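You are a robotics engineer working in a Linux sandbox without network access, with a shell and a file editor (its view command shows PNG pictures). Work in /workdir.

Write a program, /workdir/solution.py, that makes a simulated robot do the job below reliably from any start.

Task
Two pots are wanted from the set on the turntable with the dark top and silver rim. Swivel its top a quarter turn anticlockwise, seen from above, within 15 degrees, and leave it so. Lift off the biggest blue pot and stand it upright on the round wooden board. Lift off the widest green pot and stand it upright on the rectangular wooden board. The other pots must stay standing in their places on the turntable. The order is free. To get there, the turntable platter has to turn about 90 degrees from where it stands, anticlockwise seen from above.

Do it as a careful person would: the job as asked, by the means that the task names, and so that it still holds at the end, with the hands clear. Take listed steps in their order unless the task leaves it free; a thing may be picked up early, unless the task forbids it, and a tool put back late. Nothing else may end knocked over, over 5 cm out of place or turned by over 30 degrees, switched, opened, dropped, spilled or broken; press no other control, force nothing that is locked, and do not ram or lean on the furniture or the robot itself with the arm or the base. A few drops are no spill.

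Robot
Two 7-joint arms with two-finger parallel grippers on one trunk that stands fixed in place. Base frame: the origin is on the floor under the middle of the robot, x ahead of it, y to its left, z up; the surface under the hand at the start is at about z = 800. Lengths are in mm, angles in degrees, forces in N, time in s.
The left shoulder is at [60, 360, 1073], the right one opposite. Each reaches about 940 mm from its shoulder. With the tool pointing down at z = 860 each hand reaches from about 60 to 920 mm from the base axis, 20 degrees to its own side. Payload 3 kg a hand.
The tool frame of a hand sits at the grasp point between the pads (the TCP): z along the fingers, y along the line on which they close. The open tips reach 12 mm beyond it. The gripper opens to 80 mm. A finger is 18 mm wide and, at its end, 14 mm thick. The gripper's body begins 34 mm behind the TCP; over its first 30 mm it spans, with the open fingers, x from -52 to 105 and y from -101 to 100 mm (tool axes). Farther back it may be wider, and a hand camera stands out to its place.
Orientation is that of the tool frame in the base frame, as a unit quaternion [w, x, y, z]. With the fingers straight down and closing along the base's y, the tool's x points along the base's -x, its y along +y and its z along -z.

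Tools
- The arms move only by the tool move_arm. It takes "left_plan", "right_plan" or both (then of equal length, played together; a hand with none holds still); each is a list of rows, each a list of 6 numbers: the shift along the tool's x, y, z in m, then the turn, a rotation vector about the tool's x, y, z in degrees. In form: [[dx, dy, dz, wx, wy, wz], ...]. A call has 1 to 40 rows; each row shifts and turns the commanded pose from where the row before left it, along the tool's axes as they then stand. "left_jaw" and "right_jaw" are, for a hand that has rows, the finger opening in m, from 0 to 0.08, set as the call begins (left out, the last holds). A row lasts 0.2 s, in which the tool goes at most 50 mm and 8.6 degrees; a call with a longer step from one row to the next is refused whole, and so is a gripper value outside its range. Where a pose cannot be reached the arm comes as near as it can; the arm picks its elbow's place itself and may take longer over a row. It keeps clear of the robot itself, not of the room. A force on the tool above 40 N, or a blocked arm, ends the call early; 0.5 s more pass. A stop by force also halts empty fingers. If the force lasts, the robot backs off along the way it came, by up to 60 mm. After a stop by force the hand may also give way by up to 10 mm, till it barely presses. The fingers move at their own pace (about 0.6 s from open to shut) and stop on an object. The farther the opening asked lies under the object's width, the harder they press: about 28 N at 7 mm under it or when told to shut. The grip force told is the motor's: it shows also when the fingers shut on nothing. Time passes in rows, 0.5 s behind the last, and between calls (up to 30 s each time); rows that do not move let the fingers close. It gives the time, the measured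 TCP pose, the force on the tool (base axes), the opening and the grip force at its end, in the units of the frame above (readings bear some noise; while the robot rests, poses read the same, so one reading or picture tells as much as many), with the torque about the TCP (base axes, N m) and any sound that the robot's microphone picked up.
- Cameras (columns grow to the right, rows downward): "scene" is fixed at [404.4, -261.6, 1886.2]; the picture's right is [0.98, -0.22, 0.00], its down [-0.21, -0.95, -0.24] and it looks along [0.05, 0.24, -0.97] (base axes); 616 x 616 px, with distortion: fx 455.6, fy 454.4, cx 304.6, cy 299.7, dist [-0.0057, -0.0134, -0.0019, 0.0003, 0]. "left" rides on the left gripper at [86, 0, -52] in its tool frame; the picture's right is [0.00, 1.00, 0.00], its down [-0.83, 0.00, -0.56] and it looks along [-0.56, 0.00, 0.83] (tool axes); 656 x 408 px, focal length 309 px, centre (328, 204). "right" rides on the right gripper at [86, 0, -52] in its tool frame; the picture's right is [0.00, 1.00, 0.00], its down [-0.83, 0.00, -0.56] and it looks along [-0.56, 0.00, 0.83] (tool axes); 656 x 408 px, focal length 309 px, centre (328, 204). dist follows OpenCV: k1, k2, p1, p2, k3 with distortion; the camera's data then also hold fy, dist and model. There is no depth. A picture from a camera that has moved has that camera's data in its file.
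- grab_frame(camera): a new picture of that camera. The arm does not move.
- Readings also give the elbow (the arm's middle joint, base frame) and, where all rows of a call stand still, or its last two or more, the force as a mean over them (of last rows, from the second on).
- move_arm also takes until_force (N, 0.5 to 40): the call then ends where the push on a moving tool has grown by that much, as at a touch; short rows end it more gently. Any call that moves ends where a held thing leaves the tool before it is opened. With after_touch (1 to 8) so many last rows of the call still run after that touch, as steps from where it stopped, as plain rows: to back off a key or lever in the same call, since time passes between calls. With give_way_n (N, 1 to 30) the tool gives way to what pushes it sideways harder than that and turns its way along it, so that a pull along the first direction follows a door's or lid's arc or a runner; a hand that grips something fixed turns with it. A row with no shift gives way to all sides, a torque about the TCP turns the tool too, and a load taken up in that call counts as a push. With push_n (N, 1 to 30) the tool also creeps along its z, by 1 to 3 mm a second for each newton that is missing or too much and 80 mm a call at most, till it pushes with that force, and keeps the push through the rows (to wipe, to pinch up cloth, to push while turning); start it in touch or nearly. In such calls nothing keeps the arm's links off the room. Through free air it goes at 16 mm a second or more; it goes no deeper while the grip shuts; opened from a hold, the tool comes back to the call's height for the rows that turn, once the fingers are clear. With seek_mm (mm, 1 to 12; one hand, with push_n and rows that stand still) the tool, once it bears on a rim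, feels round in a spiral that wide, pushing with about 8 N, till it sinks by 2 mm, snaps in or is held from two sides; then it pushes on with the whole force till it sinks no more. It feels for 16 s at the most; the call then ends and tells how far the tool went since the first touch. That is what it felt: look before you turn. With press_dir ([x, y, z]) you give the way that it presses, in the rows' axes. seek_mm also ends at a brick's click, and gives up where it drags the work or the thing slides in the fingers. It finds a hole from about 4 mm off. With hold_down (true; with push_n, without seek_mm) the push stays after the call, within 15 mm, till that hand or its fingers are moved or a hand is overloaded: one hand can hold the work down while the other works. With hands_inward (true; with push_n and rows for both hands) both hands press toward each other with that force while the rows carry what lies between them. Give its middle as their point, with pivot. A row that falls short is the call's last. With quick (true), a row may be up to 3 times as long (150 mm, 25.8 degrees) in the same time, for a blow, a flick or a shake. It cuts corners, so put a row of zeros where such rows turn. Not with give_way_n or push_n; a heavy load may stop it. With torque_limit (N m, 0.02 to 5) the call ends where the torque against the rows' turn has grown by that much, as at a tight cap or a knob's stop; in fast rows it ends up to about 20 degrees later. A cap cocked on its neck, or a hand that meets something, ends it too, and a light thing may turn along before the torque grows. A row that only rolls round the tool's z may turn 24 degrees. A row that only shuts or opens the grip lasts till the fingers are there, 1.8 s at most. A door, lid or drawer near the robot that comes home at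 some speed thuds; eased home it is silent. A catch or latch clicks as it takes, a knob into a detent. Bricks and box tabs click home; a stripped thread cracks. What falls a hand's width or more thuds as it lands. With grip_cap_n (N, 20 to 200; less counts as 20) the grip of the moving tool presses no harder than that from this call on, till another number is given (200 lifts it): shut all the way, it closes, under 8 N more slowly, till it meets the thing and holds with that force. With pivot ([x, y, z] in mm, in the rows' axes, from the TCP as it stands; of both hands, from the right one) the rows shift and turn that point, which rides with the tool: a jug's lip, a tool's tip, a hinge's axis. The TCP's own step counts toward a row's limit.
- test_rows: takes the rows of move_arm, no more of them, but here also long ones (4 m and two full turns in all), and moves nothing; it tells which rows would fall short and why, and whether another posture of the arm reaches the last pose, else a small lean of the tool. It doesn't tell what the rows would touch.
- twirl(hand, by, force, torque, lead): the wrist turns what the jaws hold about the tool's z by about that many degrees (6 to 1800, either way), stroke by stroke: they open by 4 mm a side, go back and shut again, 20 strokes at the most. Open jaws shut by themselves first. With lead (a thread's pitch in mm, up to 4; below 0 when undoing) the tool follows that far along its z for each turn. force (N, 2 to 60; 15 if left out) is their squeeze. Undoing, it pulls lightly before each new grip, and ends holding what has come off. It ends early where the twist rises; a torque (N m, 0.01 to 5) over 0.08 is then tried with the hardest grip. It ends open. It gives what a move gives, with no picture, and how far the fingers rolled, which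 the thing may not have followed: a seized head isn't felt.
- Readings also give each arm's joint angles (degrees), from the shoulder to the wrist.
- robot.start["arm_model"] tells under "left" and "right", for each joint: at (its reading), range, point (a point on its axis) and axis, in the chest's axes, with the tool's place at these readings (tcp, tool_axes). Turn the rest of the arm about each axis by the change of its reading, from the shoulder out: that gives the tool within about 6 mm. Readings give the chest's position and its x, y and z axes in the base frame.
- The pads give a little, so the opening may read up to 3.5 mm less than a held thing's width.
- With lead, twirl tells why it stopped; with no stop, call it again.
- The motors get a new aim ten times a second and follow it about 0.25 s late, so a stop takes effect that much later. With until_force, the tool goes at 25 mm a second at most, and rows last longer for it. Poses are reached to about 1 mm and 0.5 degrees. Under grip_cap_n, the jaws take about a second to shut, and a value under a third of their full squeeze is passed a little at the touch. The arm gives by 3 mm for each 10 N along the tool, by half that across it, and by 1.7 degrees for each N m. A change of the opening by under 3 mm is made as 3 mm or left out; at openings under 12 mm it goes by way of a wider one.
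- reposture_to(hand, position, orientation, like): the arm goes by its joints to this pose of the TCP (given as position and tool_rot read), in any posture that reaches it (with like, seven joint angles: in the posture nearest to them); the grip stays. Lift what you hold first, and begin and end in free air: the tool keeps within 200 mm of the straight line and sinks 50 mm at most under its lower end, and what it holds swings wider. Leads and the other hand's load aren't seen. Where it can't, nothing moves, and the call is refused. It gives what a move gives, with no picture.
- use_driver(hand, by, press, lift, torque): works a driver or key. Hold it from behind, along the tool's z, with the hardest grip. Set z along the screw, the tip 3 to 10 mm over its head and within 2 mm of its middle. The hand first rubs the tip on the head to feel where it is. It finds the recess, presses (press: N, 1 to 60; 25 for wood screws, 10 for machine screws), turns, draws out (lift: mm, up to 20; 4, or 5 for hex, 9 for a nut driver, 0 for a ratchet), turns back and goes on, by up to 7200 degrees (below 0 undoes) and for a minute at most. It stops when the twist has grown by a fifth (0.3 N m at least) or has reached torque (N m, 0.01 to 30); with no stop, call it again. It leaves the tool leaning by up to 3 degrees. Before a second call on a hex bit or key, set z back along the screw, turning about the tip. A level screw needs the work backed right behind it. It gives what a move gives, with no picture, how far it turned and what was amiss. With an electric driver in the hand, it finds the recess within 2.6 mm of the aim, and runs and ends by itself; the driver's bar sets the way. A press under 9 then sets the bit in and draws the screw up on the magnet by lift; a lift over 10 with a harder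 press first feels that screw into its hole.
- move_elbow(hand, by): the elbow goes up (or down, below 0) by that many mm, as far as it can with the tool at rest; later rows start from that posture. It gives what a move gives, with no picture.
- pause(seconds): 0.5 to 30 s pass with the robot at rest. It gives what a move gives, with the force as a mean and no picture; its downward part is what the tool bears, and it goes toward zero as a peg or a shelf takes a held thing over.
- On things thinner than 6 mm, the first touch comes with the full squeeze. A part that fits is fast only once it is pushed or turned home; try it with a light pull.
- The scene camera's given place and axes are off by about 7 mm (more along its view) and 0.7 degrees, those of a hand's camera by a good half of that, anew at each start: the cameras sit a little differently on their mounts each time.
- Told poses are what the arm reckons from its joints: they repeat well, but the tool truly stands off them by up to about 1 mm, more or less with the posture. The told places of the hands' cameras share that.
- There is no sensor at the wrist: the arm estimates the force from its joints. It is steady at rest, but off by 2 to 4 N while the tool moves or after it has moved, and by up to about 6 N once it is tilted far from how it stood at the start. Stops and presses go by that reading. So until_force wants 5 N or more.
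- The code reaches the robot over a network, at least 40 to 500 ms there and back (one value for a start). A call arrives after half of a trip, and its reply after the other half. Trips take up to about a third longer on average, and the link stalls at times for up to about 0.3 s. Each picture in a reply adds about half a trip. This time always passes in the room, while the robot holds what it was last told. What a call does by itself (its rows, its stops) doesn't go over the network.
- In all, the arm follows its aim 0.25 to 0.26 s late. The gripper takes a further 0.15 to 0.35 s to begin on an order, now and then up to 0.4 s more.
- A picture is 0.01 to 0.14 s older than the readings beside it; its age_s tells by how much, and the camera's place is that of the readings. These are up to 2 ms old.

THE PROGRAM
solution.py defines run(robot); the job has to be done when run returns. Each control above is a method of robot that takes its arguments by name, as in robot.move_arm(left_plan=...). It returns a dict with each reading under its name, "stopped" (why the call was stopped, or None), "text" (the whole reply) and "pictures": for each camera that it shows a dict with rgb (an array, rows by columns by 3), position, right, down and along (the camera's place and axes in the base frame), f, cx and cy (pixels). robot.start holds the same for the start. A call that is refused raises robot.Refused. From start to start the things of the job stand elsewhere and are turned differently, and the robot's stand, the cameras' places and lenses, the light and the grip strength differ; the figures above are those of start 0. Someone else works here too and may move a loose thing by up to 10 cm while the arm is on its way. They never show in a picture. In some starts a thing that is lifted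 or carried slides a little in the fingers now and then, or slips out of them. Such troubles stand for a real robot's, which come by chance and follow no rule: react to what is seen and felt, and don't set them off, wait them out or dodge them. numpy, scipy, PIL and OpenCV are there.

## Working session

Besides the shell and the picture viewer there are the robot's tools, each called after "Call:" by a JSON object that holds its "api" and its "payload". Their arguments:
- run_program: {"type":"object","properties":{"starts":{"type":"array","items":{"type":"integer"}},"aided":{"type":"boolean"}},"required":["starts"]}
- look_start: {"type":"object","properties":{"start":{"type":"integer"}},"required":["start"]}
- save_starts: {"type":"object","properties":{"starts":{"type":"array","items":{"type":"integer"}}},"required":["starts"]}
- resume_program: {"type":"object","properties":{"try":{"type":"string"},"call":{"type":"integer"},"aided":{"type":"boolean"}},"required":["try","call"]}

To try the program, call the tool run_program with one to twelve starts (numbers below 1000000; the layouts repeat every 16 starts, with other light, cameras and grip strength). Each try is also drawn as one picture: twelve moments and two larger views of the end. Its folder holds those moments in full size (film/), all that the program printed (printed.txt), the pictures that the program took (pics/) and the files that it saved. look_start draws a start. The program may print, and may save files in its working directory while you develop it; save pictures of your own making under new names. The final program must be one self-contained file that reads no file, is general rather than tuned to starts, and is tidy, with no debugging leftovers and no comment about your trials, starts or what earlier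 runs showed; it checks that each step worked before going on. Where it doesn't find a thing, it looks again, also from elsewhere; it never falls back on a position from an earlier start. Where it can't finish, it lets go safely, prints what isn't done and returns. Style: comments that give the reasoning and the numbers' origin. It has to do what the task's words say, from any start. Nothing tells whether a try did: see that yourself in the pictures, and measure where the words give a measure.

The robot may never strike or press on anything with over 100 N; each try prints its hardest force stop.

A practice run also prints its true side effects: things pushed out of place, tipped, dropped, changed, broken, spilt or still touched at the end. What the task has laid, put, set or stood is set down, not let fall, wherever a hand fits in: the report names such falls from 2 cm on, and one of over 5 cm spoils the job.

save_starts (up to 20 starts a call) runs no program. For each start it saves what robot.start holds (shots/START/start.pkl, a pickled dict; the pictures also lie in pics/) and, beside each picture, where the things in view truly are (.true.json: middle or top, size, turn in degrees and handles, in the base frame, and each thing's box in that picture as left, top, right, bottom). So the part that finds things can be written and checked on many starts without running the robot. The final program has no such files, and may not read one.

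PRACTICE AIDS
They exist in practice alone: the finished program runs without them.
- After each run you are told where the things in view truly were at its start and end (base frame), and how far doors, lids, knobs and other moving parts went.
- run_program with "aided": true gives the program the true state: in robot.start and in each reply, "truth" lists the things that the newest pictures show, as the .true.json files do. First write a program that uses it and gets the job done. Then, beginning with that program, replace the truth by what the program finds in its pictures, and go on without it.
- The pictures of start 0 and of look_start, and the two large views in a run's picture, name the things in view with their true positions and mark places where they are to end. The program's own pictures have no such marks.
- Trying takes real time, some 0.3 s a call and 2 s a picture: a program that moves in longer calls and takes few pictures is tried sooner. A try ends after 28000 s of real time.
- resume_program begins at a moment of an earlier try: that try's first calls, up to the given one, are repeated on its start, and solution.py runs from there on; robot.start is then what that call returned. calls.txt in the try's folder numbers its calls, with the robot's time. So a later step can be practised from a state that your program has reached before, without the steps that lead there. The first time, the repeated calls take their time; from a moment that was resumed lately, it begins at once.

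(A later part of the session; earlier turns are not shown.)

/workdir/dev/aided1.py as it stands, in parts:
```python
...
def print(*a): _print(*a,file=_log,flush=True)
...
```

```bash
cd /workdir; f(){ grep -E "^(go $2|put)" runs/006_start$1/log.txt | sed -E 's/go (left|right) //; s/err \[[^]]*\] //; s/F \[[^]]*\] w [0-9.]+ [0-9.]+ //; s/\] (None|stopped).*/]/; s/\. +/ /g' | cut -c1-90; }; f 6 left | head -8; echo; f 8 left | tail -16; echo; for s in 2 4 5 7 12 13 14; do f $s left | grep -A3 put | tail -4 | sed -n '1p;4p' | tr '\n' ' '; echo; done
```

```text
2.4 pos [330.0, 519.5, 1219.0] q [-10 -46 -14 136 -10 89 -19.]
18.2 pos [758.3, 104.1, 952.1] q [ 15 32 5 99 30 26 -56.]
20.7 pos [757.2, 103.8, 940.0] q [ 14 33 6 100 30 24 -56.]
27.2 pos [727.3, -72.7, 939.9] q [ 62 48 -35 86 16 27 24.]
29.2 pos [576.9, -73.7, 1085.5] q [ 94 18 -56 111 -5 34 41.]
33.2 pos [327.7, 518.3, 1220.2] q [ 53 -76 -38 131 -42 115 23.]
38.0 pos [694.5, 73.1, 1037.0] q [ 158 -50 -111 81 -46 80 26.]
39.6 pos [722.6, 57.9, 1004.5] q [ 164 -58 -111 73 -53 82 26.]

50.6 pos [310.4, -46.6, 841.4] q [ 37 14 20 142 -11 25 42.]
52.2 pos [310.4, -46.6, 841.4] q [ 37 14 20 142 -11 25 42.]
54.7 pos [311.5, -47.3, 1041.1] q [ 35 -11 23 134 5 55 30.]
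58.6 pos [328.6, 519.2, 1222.3] q [  9 -51 -25 135 -19 93 -8.]
64.0 pos [790.0, 72.4, 1037.6] q [ 30 38 -13 73 12 55 -13.]
66.6 pos [816.9, 58.6, 1005.1] q [ 29 47 -12 62 13 56 -12.]
69.4 pos [817.9, 59.1, 959.5] q [ 28 50 -11 65 13 52 -14.]
70.8 pos [817.8, 60.0, 959.2] q [ 28 50 -11 65 13 52 -13.]
72.6 pos [807.5, 62.5, 1015.8] q [ 29 44 -12 66 12 57 -12.]
put 135 241.44368761501104
79.6 pos [350.7, 329.6, 943.2] q [-29 -38 46 166 18 54 119.]
81.7 pos [349.9, 329.0, 862.6] q [-46 -25 68 168 24 36 119.]
84.1 pos [349.4, 329.3, 843.3] q [-58 -28 83 167 36 35 111.]
85.7 pos [349.6, 329.1, 843.3] q [-58 -28 83 167 36 35 111.]
88.1 pos [349.0, 329.3, 1044.0] q [-43 -60 50 156 28 80 102.]
92.7 pos [331.1, 519.3, 1220.0] q [-20 -44 -7 136 -5 88 -25.]

put -90 310.32570378245754 88.3 pos [408.1, 182.6, 850.7] q [  54 3 -30 154 44 32 -132.] 
put -90 266.1890027870959 75.7 pos [322.7, 123.9, 849.2] q [  63 -4 -22 164 10 20 -100.] 
put 120 305.9409194763639 93.1 pos [308.2, 116.6, 849.8] q [-36 -30 95 156 26 39 113.] 
put -105 298.616375402568 80.0 pos [423.9, 431.8, 848.5] q [  37 1 -50 157 32 30 -133.] 
put 150 291.5064587354536 90.3 pos [359.9, 375.6, 846.5] q [-77 -59 96 156 54 65 109.] 
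put 105 310.64670852599664 82.3 pos [356.1, 193.4, 853.5] q [139 62 -78 154 40 51 92.] 
put -90 298.04852429403655 85.4 pos [399.5, 193.4, 849.2] q [  49 2 -26 156 43 31 -132.] 
```

```bash
cd /workdir; ls runs/006_start2/*.pkl | xargs -n1 basename | tr '\n' ' '; cat > dev/mont.py <<'EOF'
import pickle,sys,glob,numpy as np,cv2
from PIL import Image
def load(f):
    r=pickle.load(open(f,'rb')); c=list(r['pictures'])[0]; return c,r['pictures'][c],r.get('truth')
def mont(ims,cols=3,w=440,out='/tmp/a.png'):
    h=int(w*ims[0].shape[0]/ims[0].shape[1])
    ims=[cv2.resize(i,(w,h),interpolation=cv2.INTER_AREA) for i in ims]
    while len(ims)%cols: ims.append(ims[0]*0)
    Image.fromarray(np.vstack([np.hstack(ims[i:i+cols]) for i in range(0,len(ims),cols)])).save(out)
if __name__=='__main__':
    mont([(lambda c,p,t:p['rgb'] if c=='scene' else p['rgb'][::-1,::-1])(*load(f)) for a in sys.argv[1:] for f in sorted(glob.glob(a))])
EOF
python3 dev/mont.py runs/006_start{3,7,12,13}/02_tt.pkl runs/006_start{2,8,14}/04_pre.pkl runs/006_start{4,13}/13_pre.pkl runs/006_start5/{07,08,17}_*.pkl
```

```text
01_park.pkl 02_tt.pkl 03_turned.pkl 04_pre.pkl 05_above.pkl 06_shut.pkl 07_lift.pkl 08_over.pkl 09_over.pkl 10_down.pkl 11_left.pkl 12_done.pkl 13_pre.pkl 14_above.pkl 15_shut.pkl 16_lift.pkl 17_over.pkl 18_over.pkl 19_down.pkl 20_left.pkl 21_done.pkl 
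```

View /tmp/a.png

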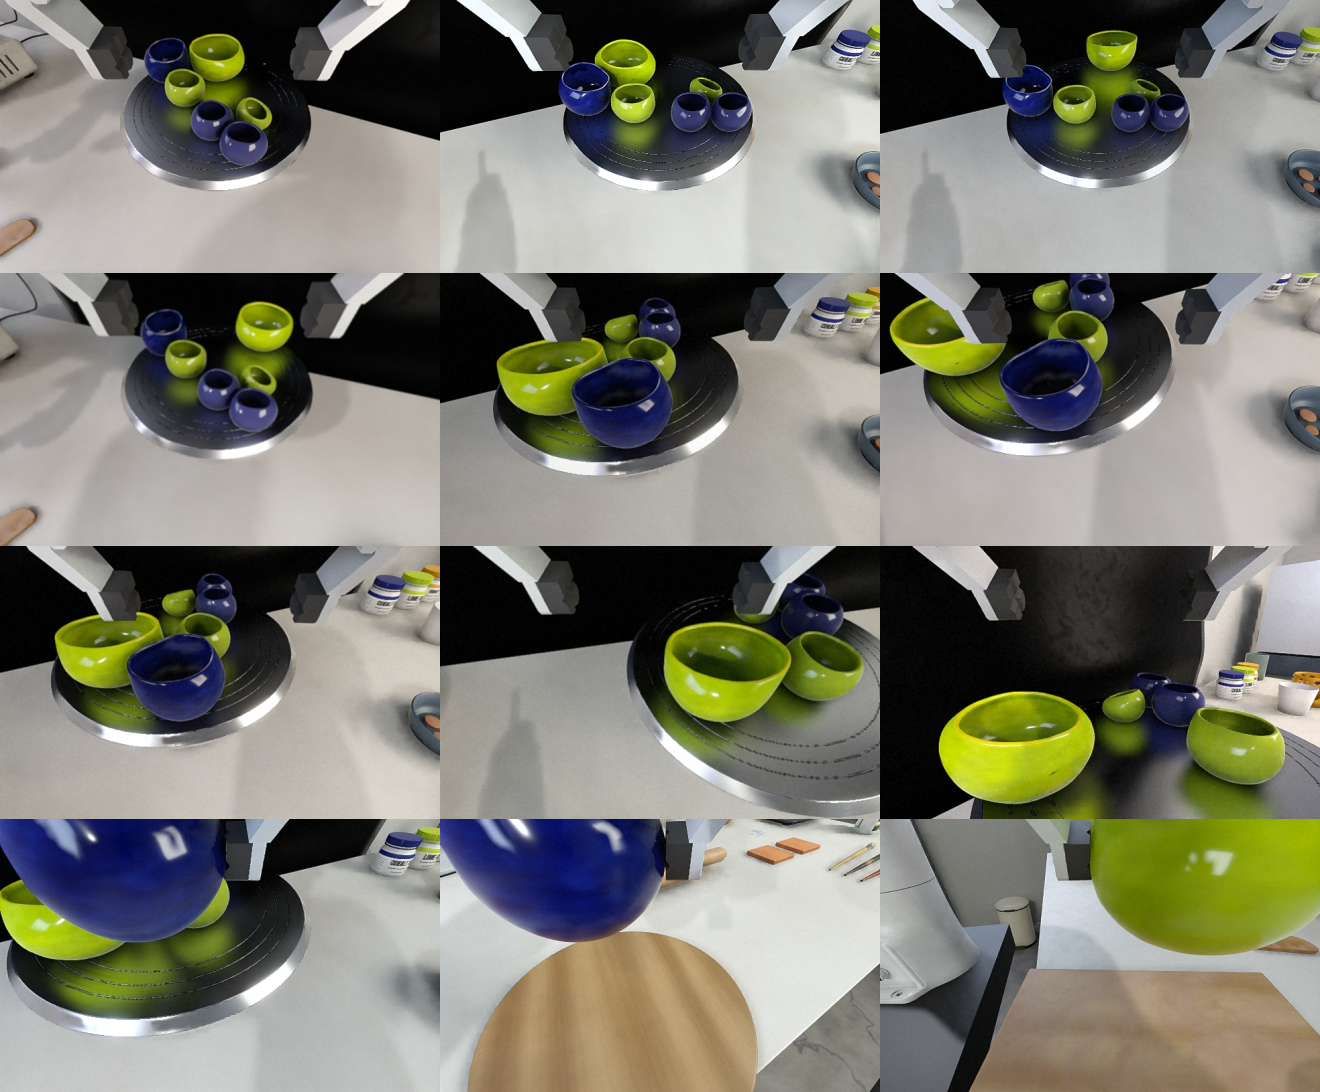

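```bash
cd /workdir; cat > dev/feat.py <<'EOF'
import sys; sys.path.insert(0,'dev')
from mont import *
def feats(rgb):
    im=cv2.GaussianBlur(rgb.astype(np.float32),(0,0),0.8)
    hi,lo=im.max(2),im.min(2)
    pale=(hi-lo<0.25*hi)&(hi<250)
    pale&=hi>=np.percentile(hi[pale],60)
    w=np.median(im[pale],0)
    r,g,b=np.moveaxis(im/w,2,0)
    green=np.clip((g-b-2*np.maximum(r-g,0))/(g+0.25)/0.6,0,1)
    blue=np.clip((b-np.maximum(r,g))/(b+0.1)/0.45,0,1)
    wood=np.clip(((r-b)/(r+b+0.1)-0.05)/0.08,0,1)*(r>g*1.05)*(g>0.55*r)
    return np.dstack([wood,green,blue]),w
if __name__=='__main__':
    ims=[]
    for a in sys.argv[1:]:
        c,p,t=load(a); f,w=feats(p['rgb']); print(w)
        for i in (p['rgb'],(f*255).astype(np.uint8)):
            ims.append(cv2.copyMakeBorder(i,0,0,187,187,0) if c=='scene' else i[::-1,::-1])
    ims=[cv2.resize(i,(656,408),interpolation=cv2.INTER_AREA) for i in ims]
    mont(ims,4,400)
EOF
python3 dev/feat.py runs/006_start{3,13}/02_tt.pkl runs/006_start{2,8}/04_pre.pkl runs/006_start{4,13}/13_pre.pkl runs/006_start{5,14}/17_over.pkl runs/006_start{3,15}/01_park.pkl
```

```text
[192.857  186.3688 181.4837]
[190.64233 185.44347 180.45471]
[177.97073 174.3407  167.50764]
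[192.58356 187.71405 185.64964]
[174.15157 172.8481  165.36006]
[176.94699 173.22154 170.79807]
[177.4165  182.04877 181.18628]
[189.01596 183.12921 175.59244]
[199.13785 191.43199 185.5422 ]
[176.82178 176.64626 172.19612]
```

View /tmp/a.png

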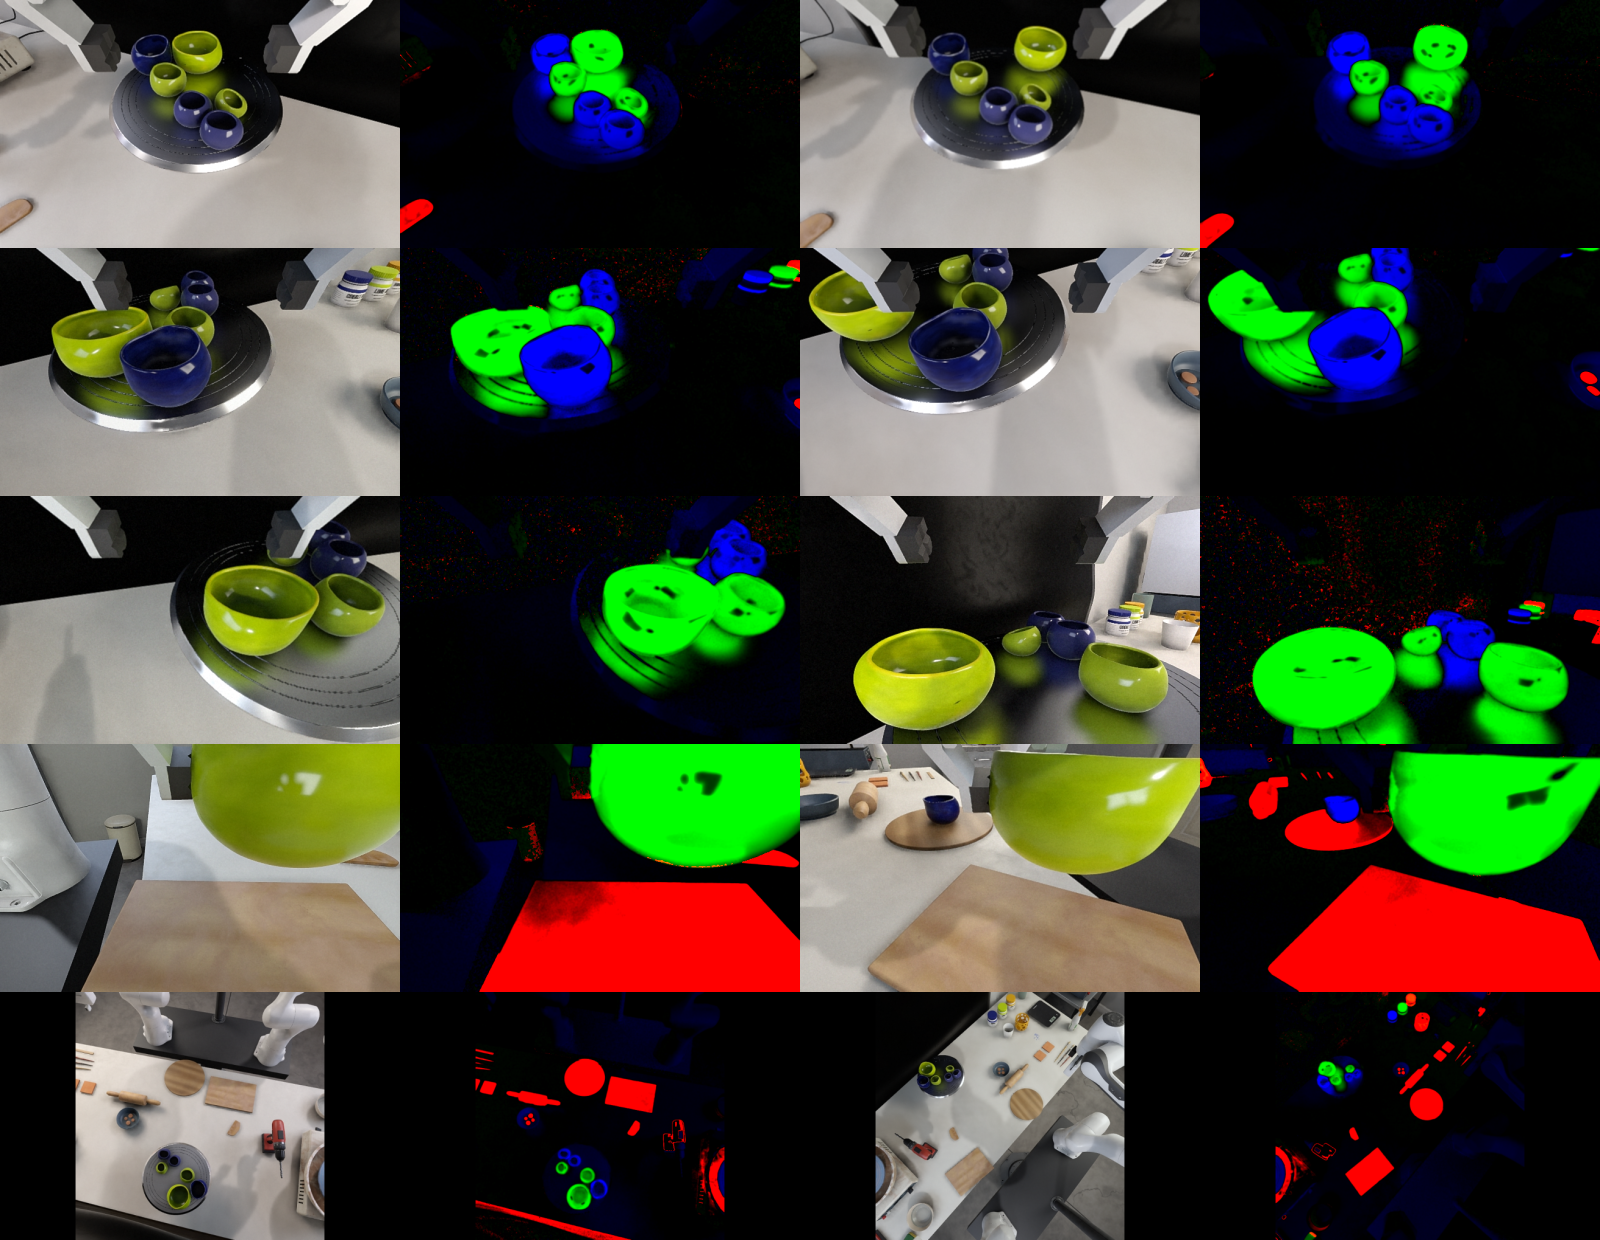

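```bash
cd /workdir; cat > dev/p_vision.py <<'EOF'
# ---------------------------------------------------------------- seeing

class View:
    """One picture with its camera, reduced to the colours that matter."""

    def __init__(self, picture):
        self.cam = picture
        self.origin = np.array(picture["position"], float)
        self.axes = np.array([picture[k] for k in ("right", "down", "along")], float)
        rgb = cv2.GaussianBlur(picture["rgb"].astype(np.float32), (0, 0), 0.7)
        # The table is the main pale grey thing in any view: dividing by its
        # colour takes out the camera's brightness and colour cast.
        high, low = rgb.max(2), rgb.min(2)
        pale = (high - low <= 0.25 * high) & (high < 250)
        white = np.full(3, 180.0)
        if pale.any():
            white = np.maximum(np.median(rgb[pale & (high >= np.percentile(high[pale], 70))], 0), 60)
        r, g, b = np.moveaxis(rgb / white.astype(np.float32), 2, 0)
        self.light = np.log(0.1 + (r + g + b) / 3)
        # The glaze is lime (much green, no blue, red at most equal to green)
        # or cobalt. Wood is warm, but far less red than the drill.
        self.chroma = {"green": np.maximum(g - b - 2 * np.maximum(r - g, 0), 0),
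                       "blue": 2 * np.maximum(b - np.maximum(r, g), 0)}
        self.red = ((r > 1.9 * g) & (r > 1.9 * b) & (r > 0.3)).astype(np.float32)
        self.wood = np.clip(((r - b) / (r + b + 0.1) - 0.04) / 0.06, 0, 1) * (
            (r > 1.04 * g) & (g > 0.55 * r) & (r > 0.25))
        self.glazed = ((self.chroma["green"] > 0.2) | (self.chroma["blue"] > 0.2)).astype(np.float32)

    def read(self, layer, points):
        """The layer's values at points of the base frame; NaN where out of view."""
        local = (points - self.origin) @ self.axes.T
        depth = np.maximum(local[..., 2], 1e-3)
        x, y = local[..., 0] / depth, local[..., 1] / depth
        if "dist" in self.cam:
            k1, k2, p1, p2, k3 = self.cam["dist"]
            s = np.minimum(x * x + y * y, 2.0)
            grow = 1 + s * (k1 + s * (k2 + s * k3))
            x, y = (x * grow + 2 * p1 * x * y + p2 * (s + 2 * x * x),
                    y * grow + 2 * p2 * x * y + p1 * (s + 2 * y * y))
        column = self.cam["cx"] + self.cam["f"] * x - 0.5
        row = self.cam["cy"] + self.cam.get("fy", self.cam["f"]) * y - 0.5
        return ndimage.map_coordinates(layer, [row, column], order=1, cval=np.nan)


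def grid(middle, half, step):
    """Points of a level square round middle."""
    ticks = np.arange(-int(half / step), int(half / step) + 1) * step
    x, y = np.meshgrid(ticks, ticks, indexing="ij")
    return middle + np.stack([x, y, 0 * x], -1)


def find_platter(view, near, within):
    """The middle of the turntable's top, from the two edges of its silver rim."""
    rays = np.array([unit(a) for a in range(0, 360, 6)])

    def fit(places, gap):
        score = 0
        for radius, below in PLATTER_EDGES:
            inner, outer = (view.read(view.light, places[:, None] + (radius + d) * rays - below * UP)
                            for d in (-gap, gap))
            # Polished metal is lighter or darker than its surround by turns.
            score = score + np.nan_to_num(np.minimum(abs(inner - outer) / 0.25, 1)).mean(1) / 2
        return score

    places = grid(np.array([*near[:2], PLATTER_TOP]), within, 6).reshape(-1, 3)
    best = places[np.argmax(fit(places, 5))]
    places = grid(best, 8, 1).reshape(-1, 3)
    score = fit(places, 2.5)
    return places[np.argmax(score)], score.max()


def outline_fit(view, colour, middles, radius, axis=UP, gap=2.5):
    """How well a pot at each of these middles explains the picture (up to 1).

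    The glaze colour must end sharply along the pot's outline. The pots' mirror
    images in the platter have the same hue, but they are dimmer and blurred.
    """
    sight = middles - view.origin
    distance = np.linalg.norm(sight, axis=1)[:, None, None]
    sight = sight[:, None] / distance
    across = np.cross(sight, view.axes[1])
    across /= np.linalg.norm(across, axis=2, keepdims=True)
    angles = np.linspace(0, 2 * np.pi, 36, endpoint=False)[:, None]
    lean = np.minimum(0.9 * radius / distance, 0.9)
    normals = np.sqrt(1 - lean ** 2) * (np.cos(angles) * across
                                        + np.sin(angles) * np.cross(sight, across)) - lean * sight
    # The outline point for a normal lies on the ring that stands out most along it.
    rise = normals @ axis
    flat = normals - rise[..., None] * axis
    spread = np.linalg.norm(flat, axis=2) + 1e-6
    heights, radii = (POT_PROFILE[:, 0] - 0.5) * pot_height(radius), POT_PROFILE[:, 1] * radius
    ring = np.argmax(spread[..., None] * radii + rise[..., None] * heights, 2)
    edge = middles[:, None] + flat * (radii[ring] / spread)[..., None] + heights[ring][..., None] * axis
    inner = view.read(view.chroma[colour], edge - gap * normals)
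    outer = view.read(view.chroma[colour], edge + gap * normals)
    return np.nan_to_num(np.clip((inner - outer) / (0.6 * inner + 0.1), -0.3, 1)).mean(1)


def refine_pot(view, pot, within):
    """The same upright pot, placed anew in this picture."""
    middle = pot.middle
    for half, step, gap in ((within, 3, 4), (4, 1, 2.5)):
        places = grid(middle, half, step).reshape(-1, 3)
        score = outline_fit(view, pot.colour, places, pot.radius, gap=gap)
        middle = places[np.argmax(score)]
    return pot._replace(middle=middle, fit=score.max())


def find_pots(view, near, within):
    """All upright pots that stand on the level of near, with their sizes."""
    candidates = []
    for colour in view.chroma:
        for radius in POT_RADII:
            places = grid(near + UP * pot_height(radius) / 2, within, 5)
            score = np.zeros(places.shape[:2])
            tinted = ndimage.uniform_filter(
                np.nan_to_num(view.read(view.chroma[colour], places)), 9) > 0.06
            score[tinted] = outline_fit(view, colour, places[tinted], radius, gap=4)
            for peak in np.argwhere((score == ndimage.maximum_filter(score, 7)) & (score > 0.25)):
                candidates.append(refine_pot(view, Pot(colour, places[tuple(peak)], radius, UP, 0), 0))
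    pots = []
    for pot in sorted(candidates, key=lambda pot: -pot.fit):
        if pot.fit > 0.25 and all(apart(pot.middle, other.middle) > 0.75 * (pot.radius + other.radius)
                                 for other in pots):
            pots.append(pot)
    return pots
EOF
cat > dev/p_head.py <<'EOF'
import itertools
from collections import namedtuple
import cv2
import numpy as np
from scipy import ndimage, signal
from scipy.spatial.transform import Rotation
UP=np.array([0,0,1.])
PLATTER_TOP=925.
PLATTER_EDGES=((143,0),(150,10))
POT_PROFILE=np.array([(0,.48),(.1,.68),(.26,.88),(.5,.99),(.72,.99),(.97,.88)])
POT_RADII=(25,28,31,34.5,38,43,48.5,54)
Pot=namedtuple('Pot','colour middle radius axis fit')
def pot_height(r): return min(54,1.42*r)
def unit(a): return np.array([np.cos(np.radians(a)),np.sin(np.radians(a)),0])
def apart(a,b): return np.hypot(*(a-b)[:2])
EOF
cat > dev/e1.py <<'EOF'
import sys,time; sys.path.insert(0,'dev')
from mont import *
exec(open('dev/p_head.py').read()); exec(open('dev/p_vision.py').read())
np.set_printoptions(precision=0,suppress=True)
for d in sorted(glob.glob('runs/00[56]_start*')):
  for n in sys.argv[1:]:
    c,p,t=load(glob.glob(d+'/*'+n+'.pkl')[0]); v=View(p); t0=time.time()
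    C=np.array([x for x in load(d+'/01_park.pkl')[2] if 'platter' in x['name']][0]['pivot'])
    m,s=find_platter(v,np.array([850,0,0]),300) if c=='scene' else find_platter(v,C+[10,-12,0],30)
    t1=time.time(); pots=find_pots(v,m,160)
    o=''
    for P in pots:
        tt=[x for x in t if 'pot' in x['name']]; x=min(tt,key=lambda x:apart(P.middle,np.array(x['centre'])))
        o+=' %s%d:%.2f'%(P.colour[0],P.radius,P.fit)
        if P.radius>33: o+='(%s %d,%d)'%(x['name'][0],*(P.middle-x['centre']-(m-C)*(c=='scene'))[:2])
    print(d[-2:],n,(m-C)[:2],'%.2f'%s,o,'%.1f %.1f'%(t1-t0,time.time()-t1))
EOF
python3 dev/e1.py park; python3 dev/e1.py tt
```

```text
t0 park [ 9. -4.] 0.76  g48:0.87(w -1,2) g25:0.77 g31:0.75 b28:0.56 b28:0.55 b34:0.48(l -1,5) b28:0.30 0.3 0.3
t1 park [  6. -10.] 0.75  g48:0.79(w -6,-3) g25:0.78 g31:0.69 b28:0.64 b38:0.62(l -4,3) b28:0.61 b34:0.40(l -61,8) g34:0.32(l -102,-60) g31:0.28 0.2 0.3
12 park [-11.  27.] 0.72  g48:0.80(w -5,1) g31:0.77 g25:0.74 b38:0.67(l -1,-4) b28:0.62 b25:0.61 0.2 0.3
13 park [-9. -1.] 0.80  g48:0.90(w -2,0) g31:0.85 g25:0.79 b28:0.72 b38:0.65(l 2,0) b28:0.59 b34:0.39(l -53,10) g31:0.27 0.2 0.3
14 park [ 4. -1.] 0.76  g25:0.90 g48:0.89(w 1,1) g31:0.88 b28:0.63 b38:0.58(l -1,4) b28:0.55 g25:0.27 0.2 0.2
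15 park [29. -3.] 0.75  g25:0.83 g48:0.79(w -7,-2) b28:0.66 g31:0.66 b38:0.61(l -8,3) b28:0.53 b34:0.37(l -63,12) g28:0.29 0.2 0.3
t2 park [-15.  -9.] 0.77  g48:0.88(w 1,0) g31:0.86 g25:0.86 b38:0.65(l 1,2) b28:0.57 b28:0.57 b31:0.27 0.2 0.2
t3 park [-15.  11.] 0.77  g48:0.95(w 2,-2) g25:0.93 g31:0.92 b38:0.77(l 1,-1) b25:0.57 b28:0.56 b25:0.28 0.2 0.2
t4 park [13. -6.] 0.79  g48:0.98(w 0,0) g25:0.97 g31:0.94 b25:0.57 b25:0.56 b38:0.54(l -1,2) b31:0.32 0.2 0.2
t5 park [  0. -32.] 0.76  g48:0.85(w -1,1) g25:0.78 g31:0.70 b28:0.58 b28:0.54 b38:0.50(l 0,5) b31:0.28 g34:0.27(w -58,-32) 0.2 0.3
t6 park [10.  3.] 0.71  g31:0.92 g25:0.86 g48:0.83(w 0,-3) b38:0.76(l 0,-2) b28:0.62 b25:0.58 b38:0.30(l -58,4) 0.2 0.2
t7 park [10. -6.] 0.71  g25:0.94 g48:0.90(w -7,0) g31:0.89 b38:0.65(l -9,2) b28:0.62 b28:0.61 g25:0.29 0.2 0.2
t8 park [-5.  5.] 0.74  g48:0.97(w -5,-1) g25:0.95 g31:0.95 b25:0.53 b25:0.52 b34:0.32(l -8,-1) b28:0.31 0.2 0.2
t0 tt [-1. -5.] 0.60  g48:0.84(w 3,-5) b28:0.82 g28:0.68 b28:0.67 b31:0.61 g25:0.56 g25:0.40 g34:0.38(s 33,-51) b25:0.30 g28:0.29 b25:0.29 0.0 0.3
t1 tt [ 0. -1.] 0.67  g48:0.82(w 3,0) b28:0.77 g28:0.69 b28:0.66 g25:0.58 b31:0.57 g25:0.43 g34:0.37(s 33,-47) g25:0.35 b25:0.33 g28:0.31 b25:0.29 b31:0.28 0.0 0.3
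12 tt [-1.  3.] 0.69  b25:0.86 b25:0.80 g28:0.79 g43:0.78(w -14,7) b34:0.71(l -6,-1) g28:0.48 b28:0.48 b25:0.45 g25:0.44 g48:0.35(s 42,44) g25:0.32 b34:0.32(s -52,0) 0.0 0.3
13 tt [ 3. -2.] 0.62  g54:0.91(w 8,2) g31:0.90 b28:0.85 b28:0.72 b38:0.61(l 15,8) g28:0.45 b25:0.39 g25:0.38 g25:0.36 b25:0.33 g31:0.32 b25:0.29 g25:0.27 0.0 0.3
14 tt [6. 1.] 0.61  g48:0.84(w 11,1) b28:0.82 g28:0.69 b28:0.68 b31:0.62 g25:0.54 g25:0.40 g25:0.38 g34:0.36(w -47,-31) b25:0.32 g28:0.29 b25:0.27 0.0 0.3
15 tt [-3.  2.] 0.63  b28:0.92 g48:0.81(w -2,-1) b25:0.72 g28:0.67 b31:0.63 g25:0.62 g25:0.47 g34:0.42(s 32,-45) g25:0.39 b25:0.32 g31:0.32 b25:0.30 b25:0.30 b28:0.27 b28:0.25 0.0 0.3
t2 tt [ 4. -5.] 0.63  g48:0.80(w 7,-4) b28:0.77 g28:0.70 b28:0.63 b31:0.61 g25:0.55 g25:0.41 g34:0.35(s 36,-51) b25:0.31 b25:0.31 0.0 0.3
t3 tt [-7.  0.] 0.67  g48:0.79(w -9,0) g28:0.72 b28:0.69 b25:0.66 b31:0.62 g25:0.54 g34:0.40(s 20,-49) g25:0.36 b25:0.29 b25:0.28 g25:0.27 b28:0.25 0.0 0.3
t4 tt [-4.  5.] 0.58  b28:0.82 g48:0.82(w 1,2) b28:0.71 g28:0.69 b31:0.58 g25:0.56 g25:0.40 g25:0.37 g25:0.36 g34:0.32(s 29,-34) b28:0.30 b25:0.29 b31:0.25 0.0 0.3
t5 tt [-1.  3.] 0.54  g48:0.83(w 4,3) b28:0.82 g28:0.67 b28:0.67 b31:0.61 g25:0.56 g25:0.42 g25:0.36 g25:0.35 b25:0.29 g28:0.29 b28:0.27 0.0 0.3
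t6 tt [10.  1.] 0.57  g48:0.86(w -7,-5) b38:0.85(l -2,-2) g31:0.82 b28:0.75 b28:0.64 g43:0.46(s 33,29) g25:0.36 g34:0.29(s -59,-9) b25:0.28 b25:0.27 b34:0.25(w -27,55) 0.0 0.3
t7 tt [-3.  2.] 0.63  b28:0.85 b38:0.82(l -1,4) b28:0.77 g31:0.73 g48:0.68(w -5,4) g25:0.52 g25:0.51 g28:0.47 b25:0.44 b25:0.39 b34:0.33(s -52,-6) 0.0 0.3
t8 tt [10. -5.] 0.52  g31:0.90 g54:0.88(w 7,0) b28:0.83 b28:0.74 b38:0.59(l 7,2) b25:0.43 g43:0.42(s 40,31) g28:0.42 b28:0.30 b25:0.29 b31:0.27 0.0 0.3
```

```bash
cd /workdir; cat > dev/v2.py <<'EOF'
import sys,time; sys.path.insert(0,'dev')
from mont import *
exec(open('dev/p_head.py').read()); exec(open('dev/p_vision.py').read())
ims=[[],[]]
for s in (8,5,4,1,15):
    c,p,t=load(f'runs/006_start{s}/01_park.pkl'); v=View(p)
    C=np.array([x for x in t if 'platter' in x['name']][0]['pivot'])
    m,_=find_platter(v,C,50); G=grid(m+UP*30,160,1)
    ims[0].append(np.dstack([v.read(p['rgb'][...,i].astype(float),G) for i in range(3)]))
    ims[1].append(np.dstack([0*G[...,0],v.read(v.chroma['green'],G)*255,v.read(v.chroma['blue'],G)*500]))
Image.fromarray(np.clip(np.nan_to_num(np.vstack([np.hstack(i) for i in ims])),0,255).astype(np.uint8)).save('/tmp/a.png')
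EOF
python3 dev/v2.py
```

```text
(no output)
```

View /tmp/a.png

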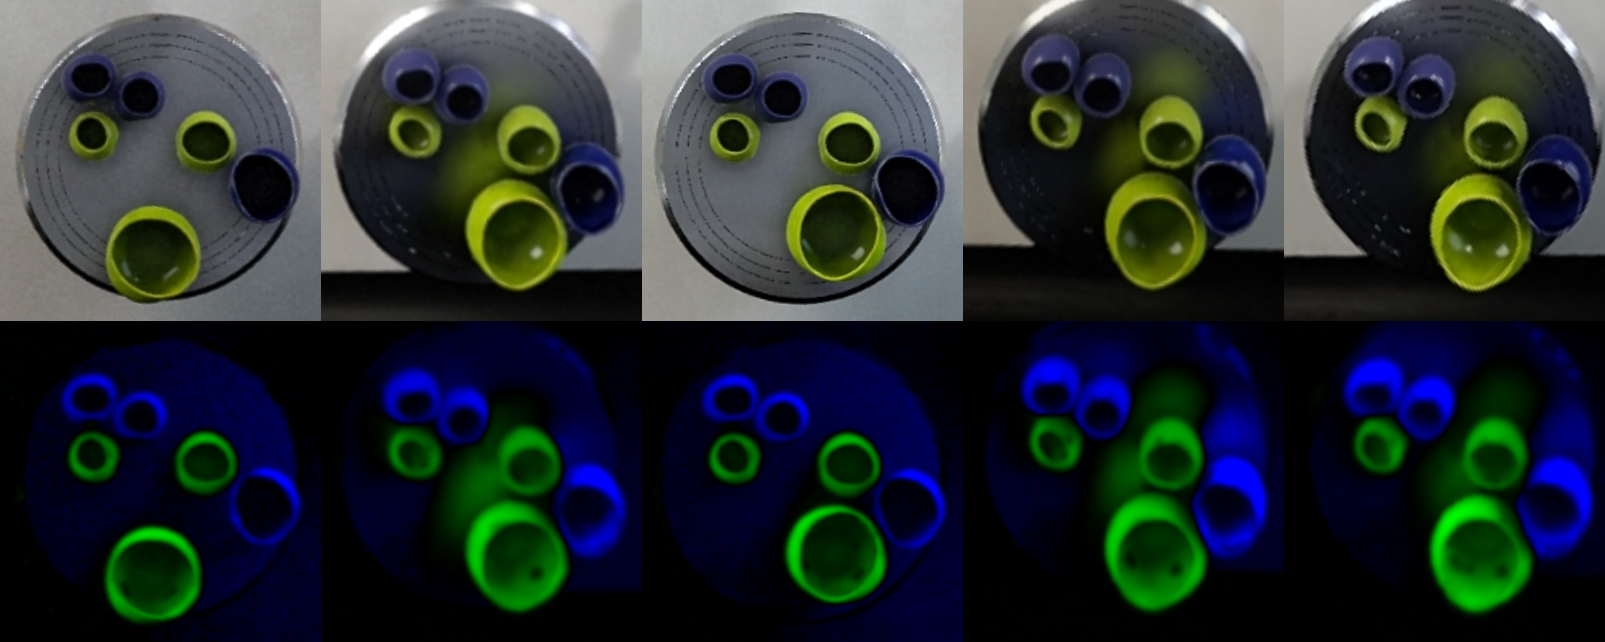

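```bash
cd /workdir; python3 - <<'EOF'
s=open('dev/p_vision.py').read()
s=s.replace('''"blue": 2 * np.maximum(b - np.maximum(r, g), 0)}''','''"blue": np.maximum((b - np.maximum(r, g)) / (0.6 * b + 0.15) - 0.08, 0)}''')
s+='''

def camera_offset(picture):
    """How far a hand camera sits beside its told place, along the tool's y.

    The two fingers mirror each other about the tool's middle plane, so the
    column about which their edges match tells where that plane really lies.
    """
    grey = cv2.GaussianBlur(picture["rgb"].astype(np.float32).mean(2), (0, 0), 1.0)
    strip = np.log(grey[-110:] + 20)
    edges = np.minimum(np.hypot(*np.gradient(strip)), 0.1)
    edges -= cv2.GaussianBlur(edges, (0, 0), 6)
    match = signal.fftconvolve(edges, edges, axes=1).sum(0)
    shifts = np.arange(len(match)) / 2 + 0.5 - picture["cx"]
    shift = shifts[np.argmax(np.where(abs(shifts) < 35, match, -np.inf))]
    return -shift * FINGER_DEPTH / picture["f"]
'''
open('dev/p_vision.py','w').write(s)
EOF
echo "FINGER_DEPTH=80" >> dev/p_head.py
python3 dev/e1.py park | cut -c1-130
cat > dev/e2.py <<'EOF'
import sys,time; sys.path.insert(0,'dev')
from mont import *
exec(open('dev/p_head.py').read()); exec(open('dev/p_vision.py').read())
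np.set_printoptions(precision=0,suppress=True)
for d in sorted(glob.glob('runs/00[56]_start*')):
  o=d[-2:]
  for n,col,nm,R in (('04_pre','blue','large',38),('05_above','blue','large',38),('13_pre','green','wide',48.5),('14_above','green','wide',48.5)):
    f=glob.glob(d+'/*'+n+'.pkl')
    if not f: continue
    c,p,t=load(f[0]); off=camera_offset(p); v=View(p)
    x=[np.array(x['centre']) for x in t if nm in x['name']]
    if not x: continue
    x=x[0]; P=refine_pot(v,Pot(col,x+[5,-6,0],R,UP,0),25); e=P.middle-x
    r=np.array(p['right']); fw=np.cross(UP,r)
    o+=' | %s off %4.1f lat %4.1f fwd %4.1f %.2f'%(c[0],off,e@r+off,e@fw,P.fit)
  print(o)
EOF
python3 dev/e2.py
```

```text
t0 park [ 9. -4.] 0.76  g48:0.87(w -1,2) g25:0.77 g31:0.75 b34:0.66(l 2,5) b28:0.65 b28:0.57 b28:0.35 0.3 0.2
t1 park [  6. -10.] 0.75  g48:0.79(w -6,-3) g25:0.78 b38:0.72(l -5,3) g31:0.69 b28:0.65 b28:0.58 b38:0.40(l -64,14) g34:0.32(l -10
12 park [-11.  27.] 0.72  g48:0.80(w -5,1) g31:0.77 g25:0.74 b38:0.70(l 1,-5) b25:0.67 b28:0.64 b34:0.30(l -53,4) 0.2 0.2
13 park [-9. -1.] 0.80  g48:0.90(w -2,0) g31:0.85 g25:0.79 b38:0.73(l 2,-1) b28:0.71 b28:0.58 b38:0.36(l -56,14) g31:0.27 0.2 0.3
14 park [ 4. -1.] 0.76  g25:0.90 g48:0.89(w 1,1) g31:0.88 b28:0.81 b38:0.66(l -1,3) b28:0.65 g25:0.27 0.2 0.2
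15 park [29. -3.] 0.75  g25:0.83 g48:0.79(w -7,-2) b38:0.71(l -8,3) g31:0.66 b28:0.61 b28:0.52 b38:0.35(l -68,5) g28:0.29 0.2 0.3
t2 park [-15.  -9.] 0.77  g48:0.88(w 1,0) g31:0.86 g25:0.86 b38:0.78(l 0,2) b28:0.73 b28:0.69 0.2 0.2
t3 park [-15.  11.] 0.77  g48:0.95(w 2,-2) g25:0.93 g31:0.92 b38:0.77(l 1,2) b28:0.68 b25:0.67 0.2 0.2
t4 park [13. -6.] 0.79  g48:0.98(w 0,0) g25:0.97 g31:0.94 b25:0.70 b25:0.65 b38:0.64(l -1,2) b28:0.29 0.2 0.2
t5 park [  0. -32.] 0.76  g48:0.85(w -1,1) g25:0.78 g31:0.70 b34:0.66(l 1,4) b28:0.65 b28:0.57 b28:0.39 g34:0.27(w -58,-32) 0.2 0.
t6 park [10.  3.] 0.71  g31:0.92 b38:0.90(l 1,-1) g25:0.86 g48:0.83(w 0,-3) b28:0.70 b25:0.70 0.2 0.2
t7 park [10. -6.] 0.71  g25:0.94 g48:0.90(w -7,0) g31:0.89 b38:0.80(l -9,2) b28:0.79 b28:0.66 g25:0.29 0.2 0.2
t8 park [-5.  5.] 0.74  g48:0.97(w -5,-1) g25:0.95 g31:0.95 b25:0.68 b25:0.63 b34:0.41(l -8,0) b28:0.25 0.2 0.2
t0 | l off  2.7 lat  3.0 fwd -5.4 0.92 | l off  2.7 lat  3.0 fwd -5.4 0.86 | l off  2.8 lat -0.6 fwd -3.6 0.76 | l off  2.6 lat  1.3 fwd -4.3 0.75
t1 | r off -0.0 lat  1.8 fwd -3.2 0.98 | r off -0.0 lat  2.6 fwd -3.6 0.89
12 | l off  0.3 lat  0.8 fwd  1.3 0.81 | l off  0.1 lat  1.0 fwd  0.4 0.67 | l off  0.3 lat -0.9 fwd  1.7 0.75 | l off  0.1 lat  1.8 fwd  1.1 0.70
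13 | r off -0.1 lat  0.1 fwd -4.5 0.91 | r off  0.1 lat -0.5 fwd -4.1 0.81 | l off  0.5 lat -0.3 fwd -3.5 0.83 | l off  0.6 lat -0.9 fwd -5.6 0.82
14 | l off -1.8 lat  1.7 fwd -0.6 0.87 | l off -2.1 lat  1.4 fwd -2.8 0.81 | l off -1.8 lat  4.0 fwd -4.0 0.67 | l off -1.9 lat  3.0 fwd -5.2 0.59
15 | r off -1.6 lat  1.4 fwd  2.1 0.97 | r off -1.7 lat  1.6 fwd  3.0 0.96
t2 | l off  2.2 lat  0.4 fwd -0.8 0.98 | l off  2.2 lat  0.4 fwd -0.8 0.93 | l off  2.2 lat  1.6 fwd -2.1 0.73 | l off  2.2 lat  2.4 fwd -1.0 0.72
t3 | l off  0.9 lat  0.5 fwd  0.9 0.97 | l off  0.9 lat  1.4 fwd  1.3 0.90 | l off  0.9 lat  2.4 fwd -2.8 0.70 | l off  0.9 lat  2.4 fwd -2.8 0.67
t4 | l off -1.8 lat  1.8 fwd -2.7 0.95 | l off -1.7 lat  2.8 fwd -2.2 0.87 | l off -1.8 lat  3.1 fwd -4.1 0.70 | l off -1.7 lat  4.2 fwd -3.9 0.66
t5 | l off -1.0 lat  1.6 fwd -1.0 0.82 | l off -1.0 lat  0.7 fwd -1.4 0.78 | l off -1.0 lat  0.1 fwd -0.8 0.75 | l off -0.9 lat  1.9 fwd  1.5 0.76
t6 | l off -2.5 lat -1.7 fwd  3.5 0.95 | l off -2.6 lat -0.6 fwd  3.0 0.85 | l off -2.6 lat -0.1 fwd  5.1 0.93 | l off -2.6 lat  0.5 fwd  3.2 0.99
t7 | l off -1.9 lat  1.5 fwd  2.1 0.97 | l off -1.9 lat  2.0 fwd  1.2 0.83 | l off -1.9 lat  1.7 fwd  3.5 0.72 | l off -1.9 lat  1.8 fwd  2.5 0.72
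t8 | l off -3.0 lat  1.9 fwd  1.3 0.90 | l off -3.1 lat  0.9 fwd  0.9 0.80 | l off -3.0 lat  1.4 fwd  2.4 0.95 | l off -3.1 lat  1.3 fwd  2.4 0.87
```

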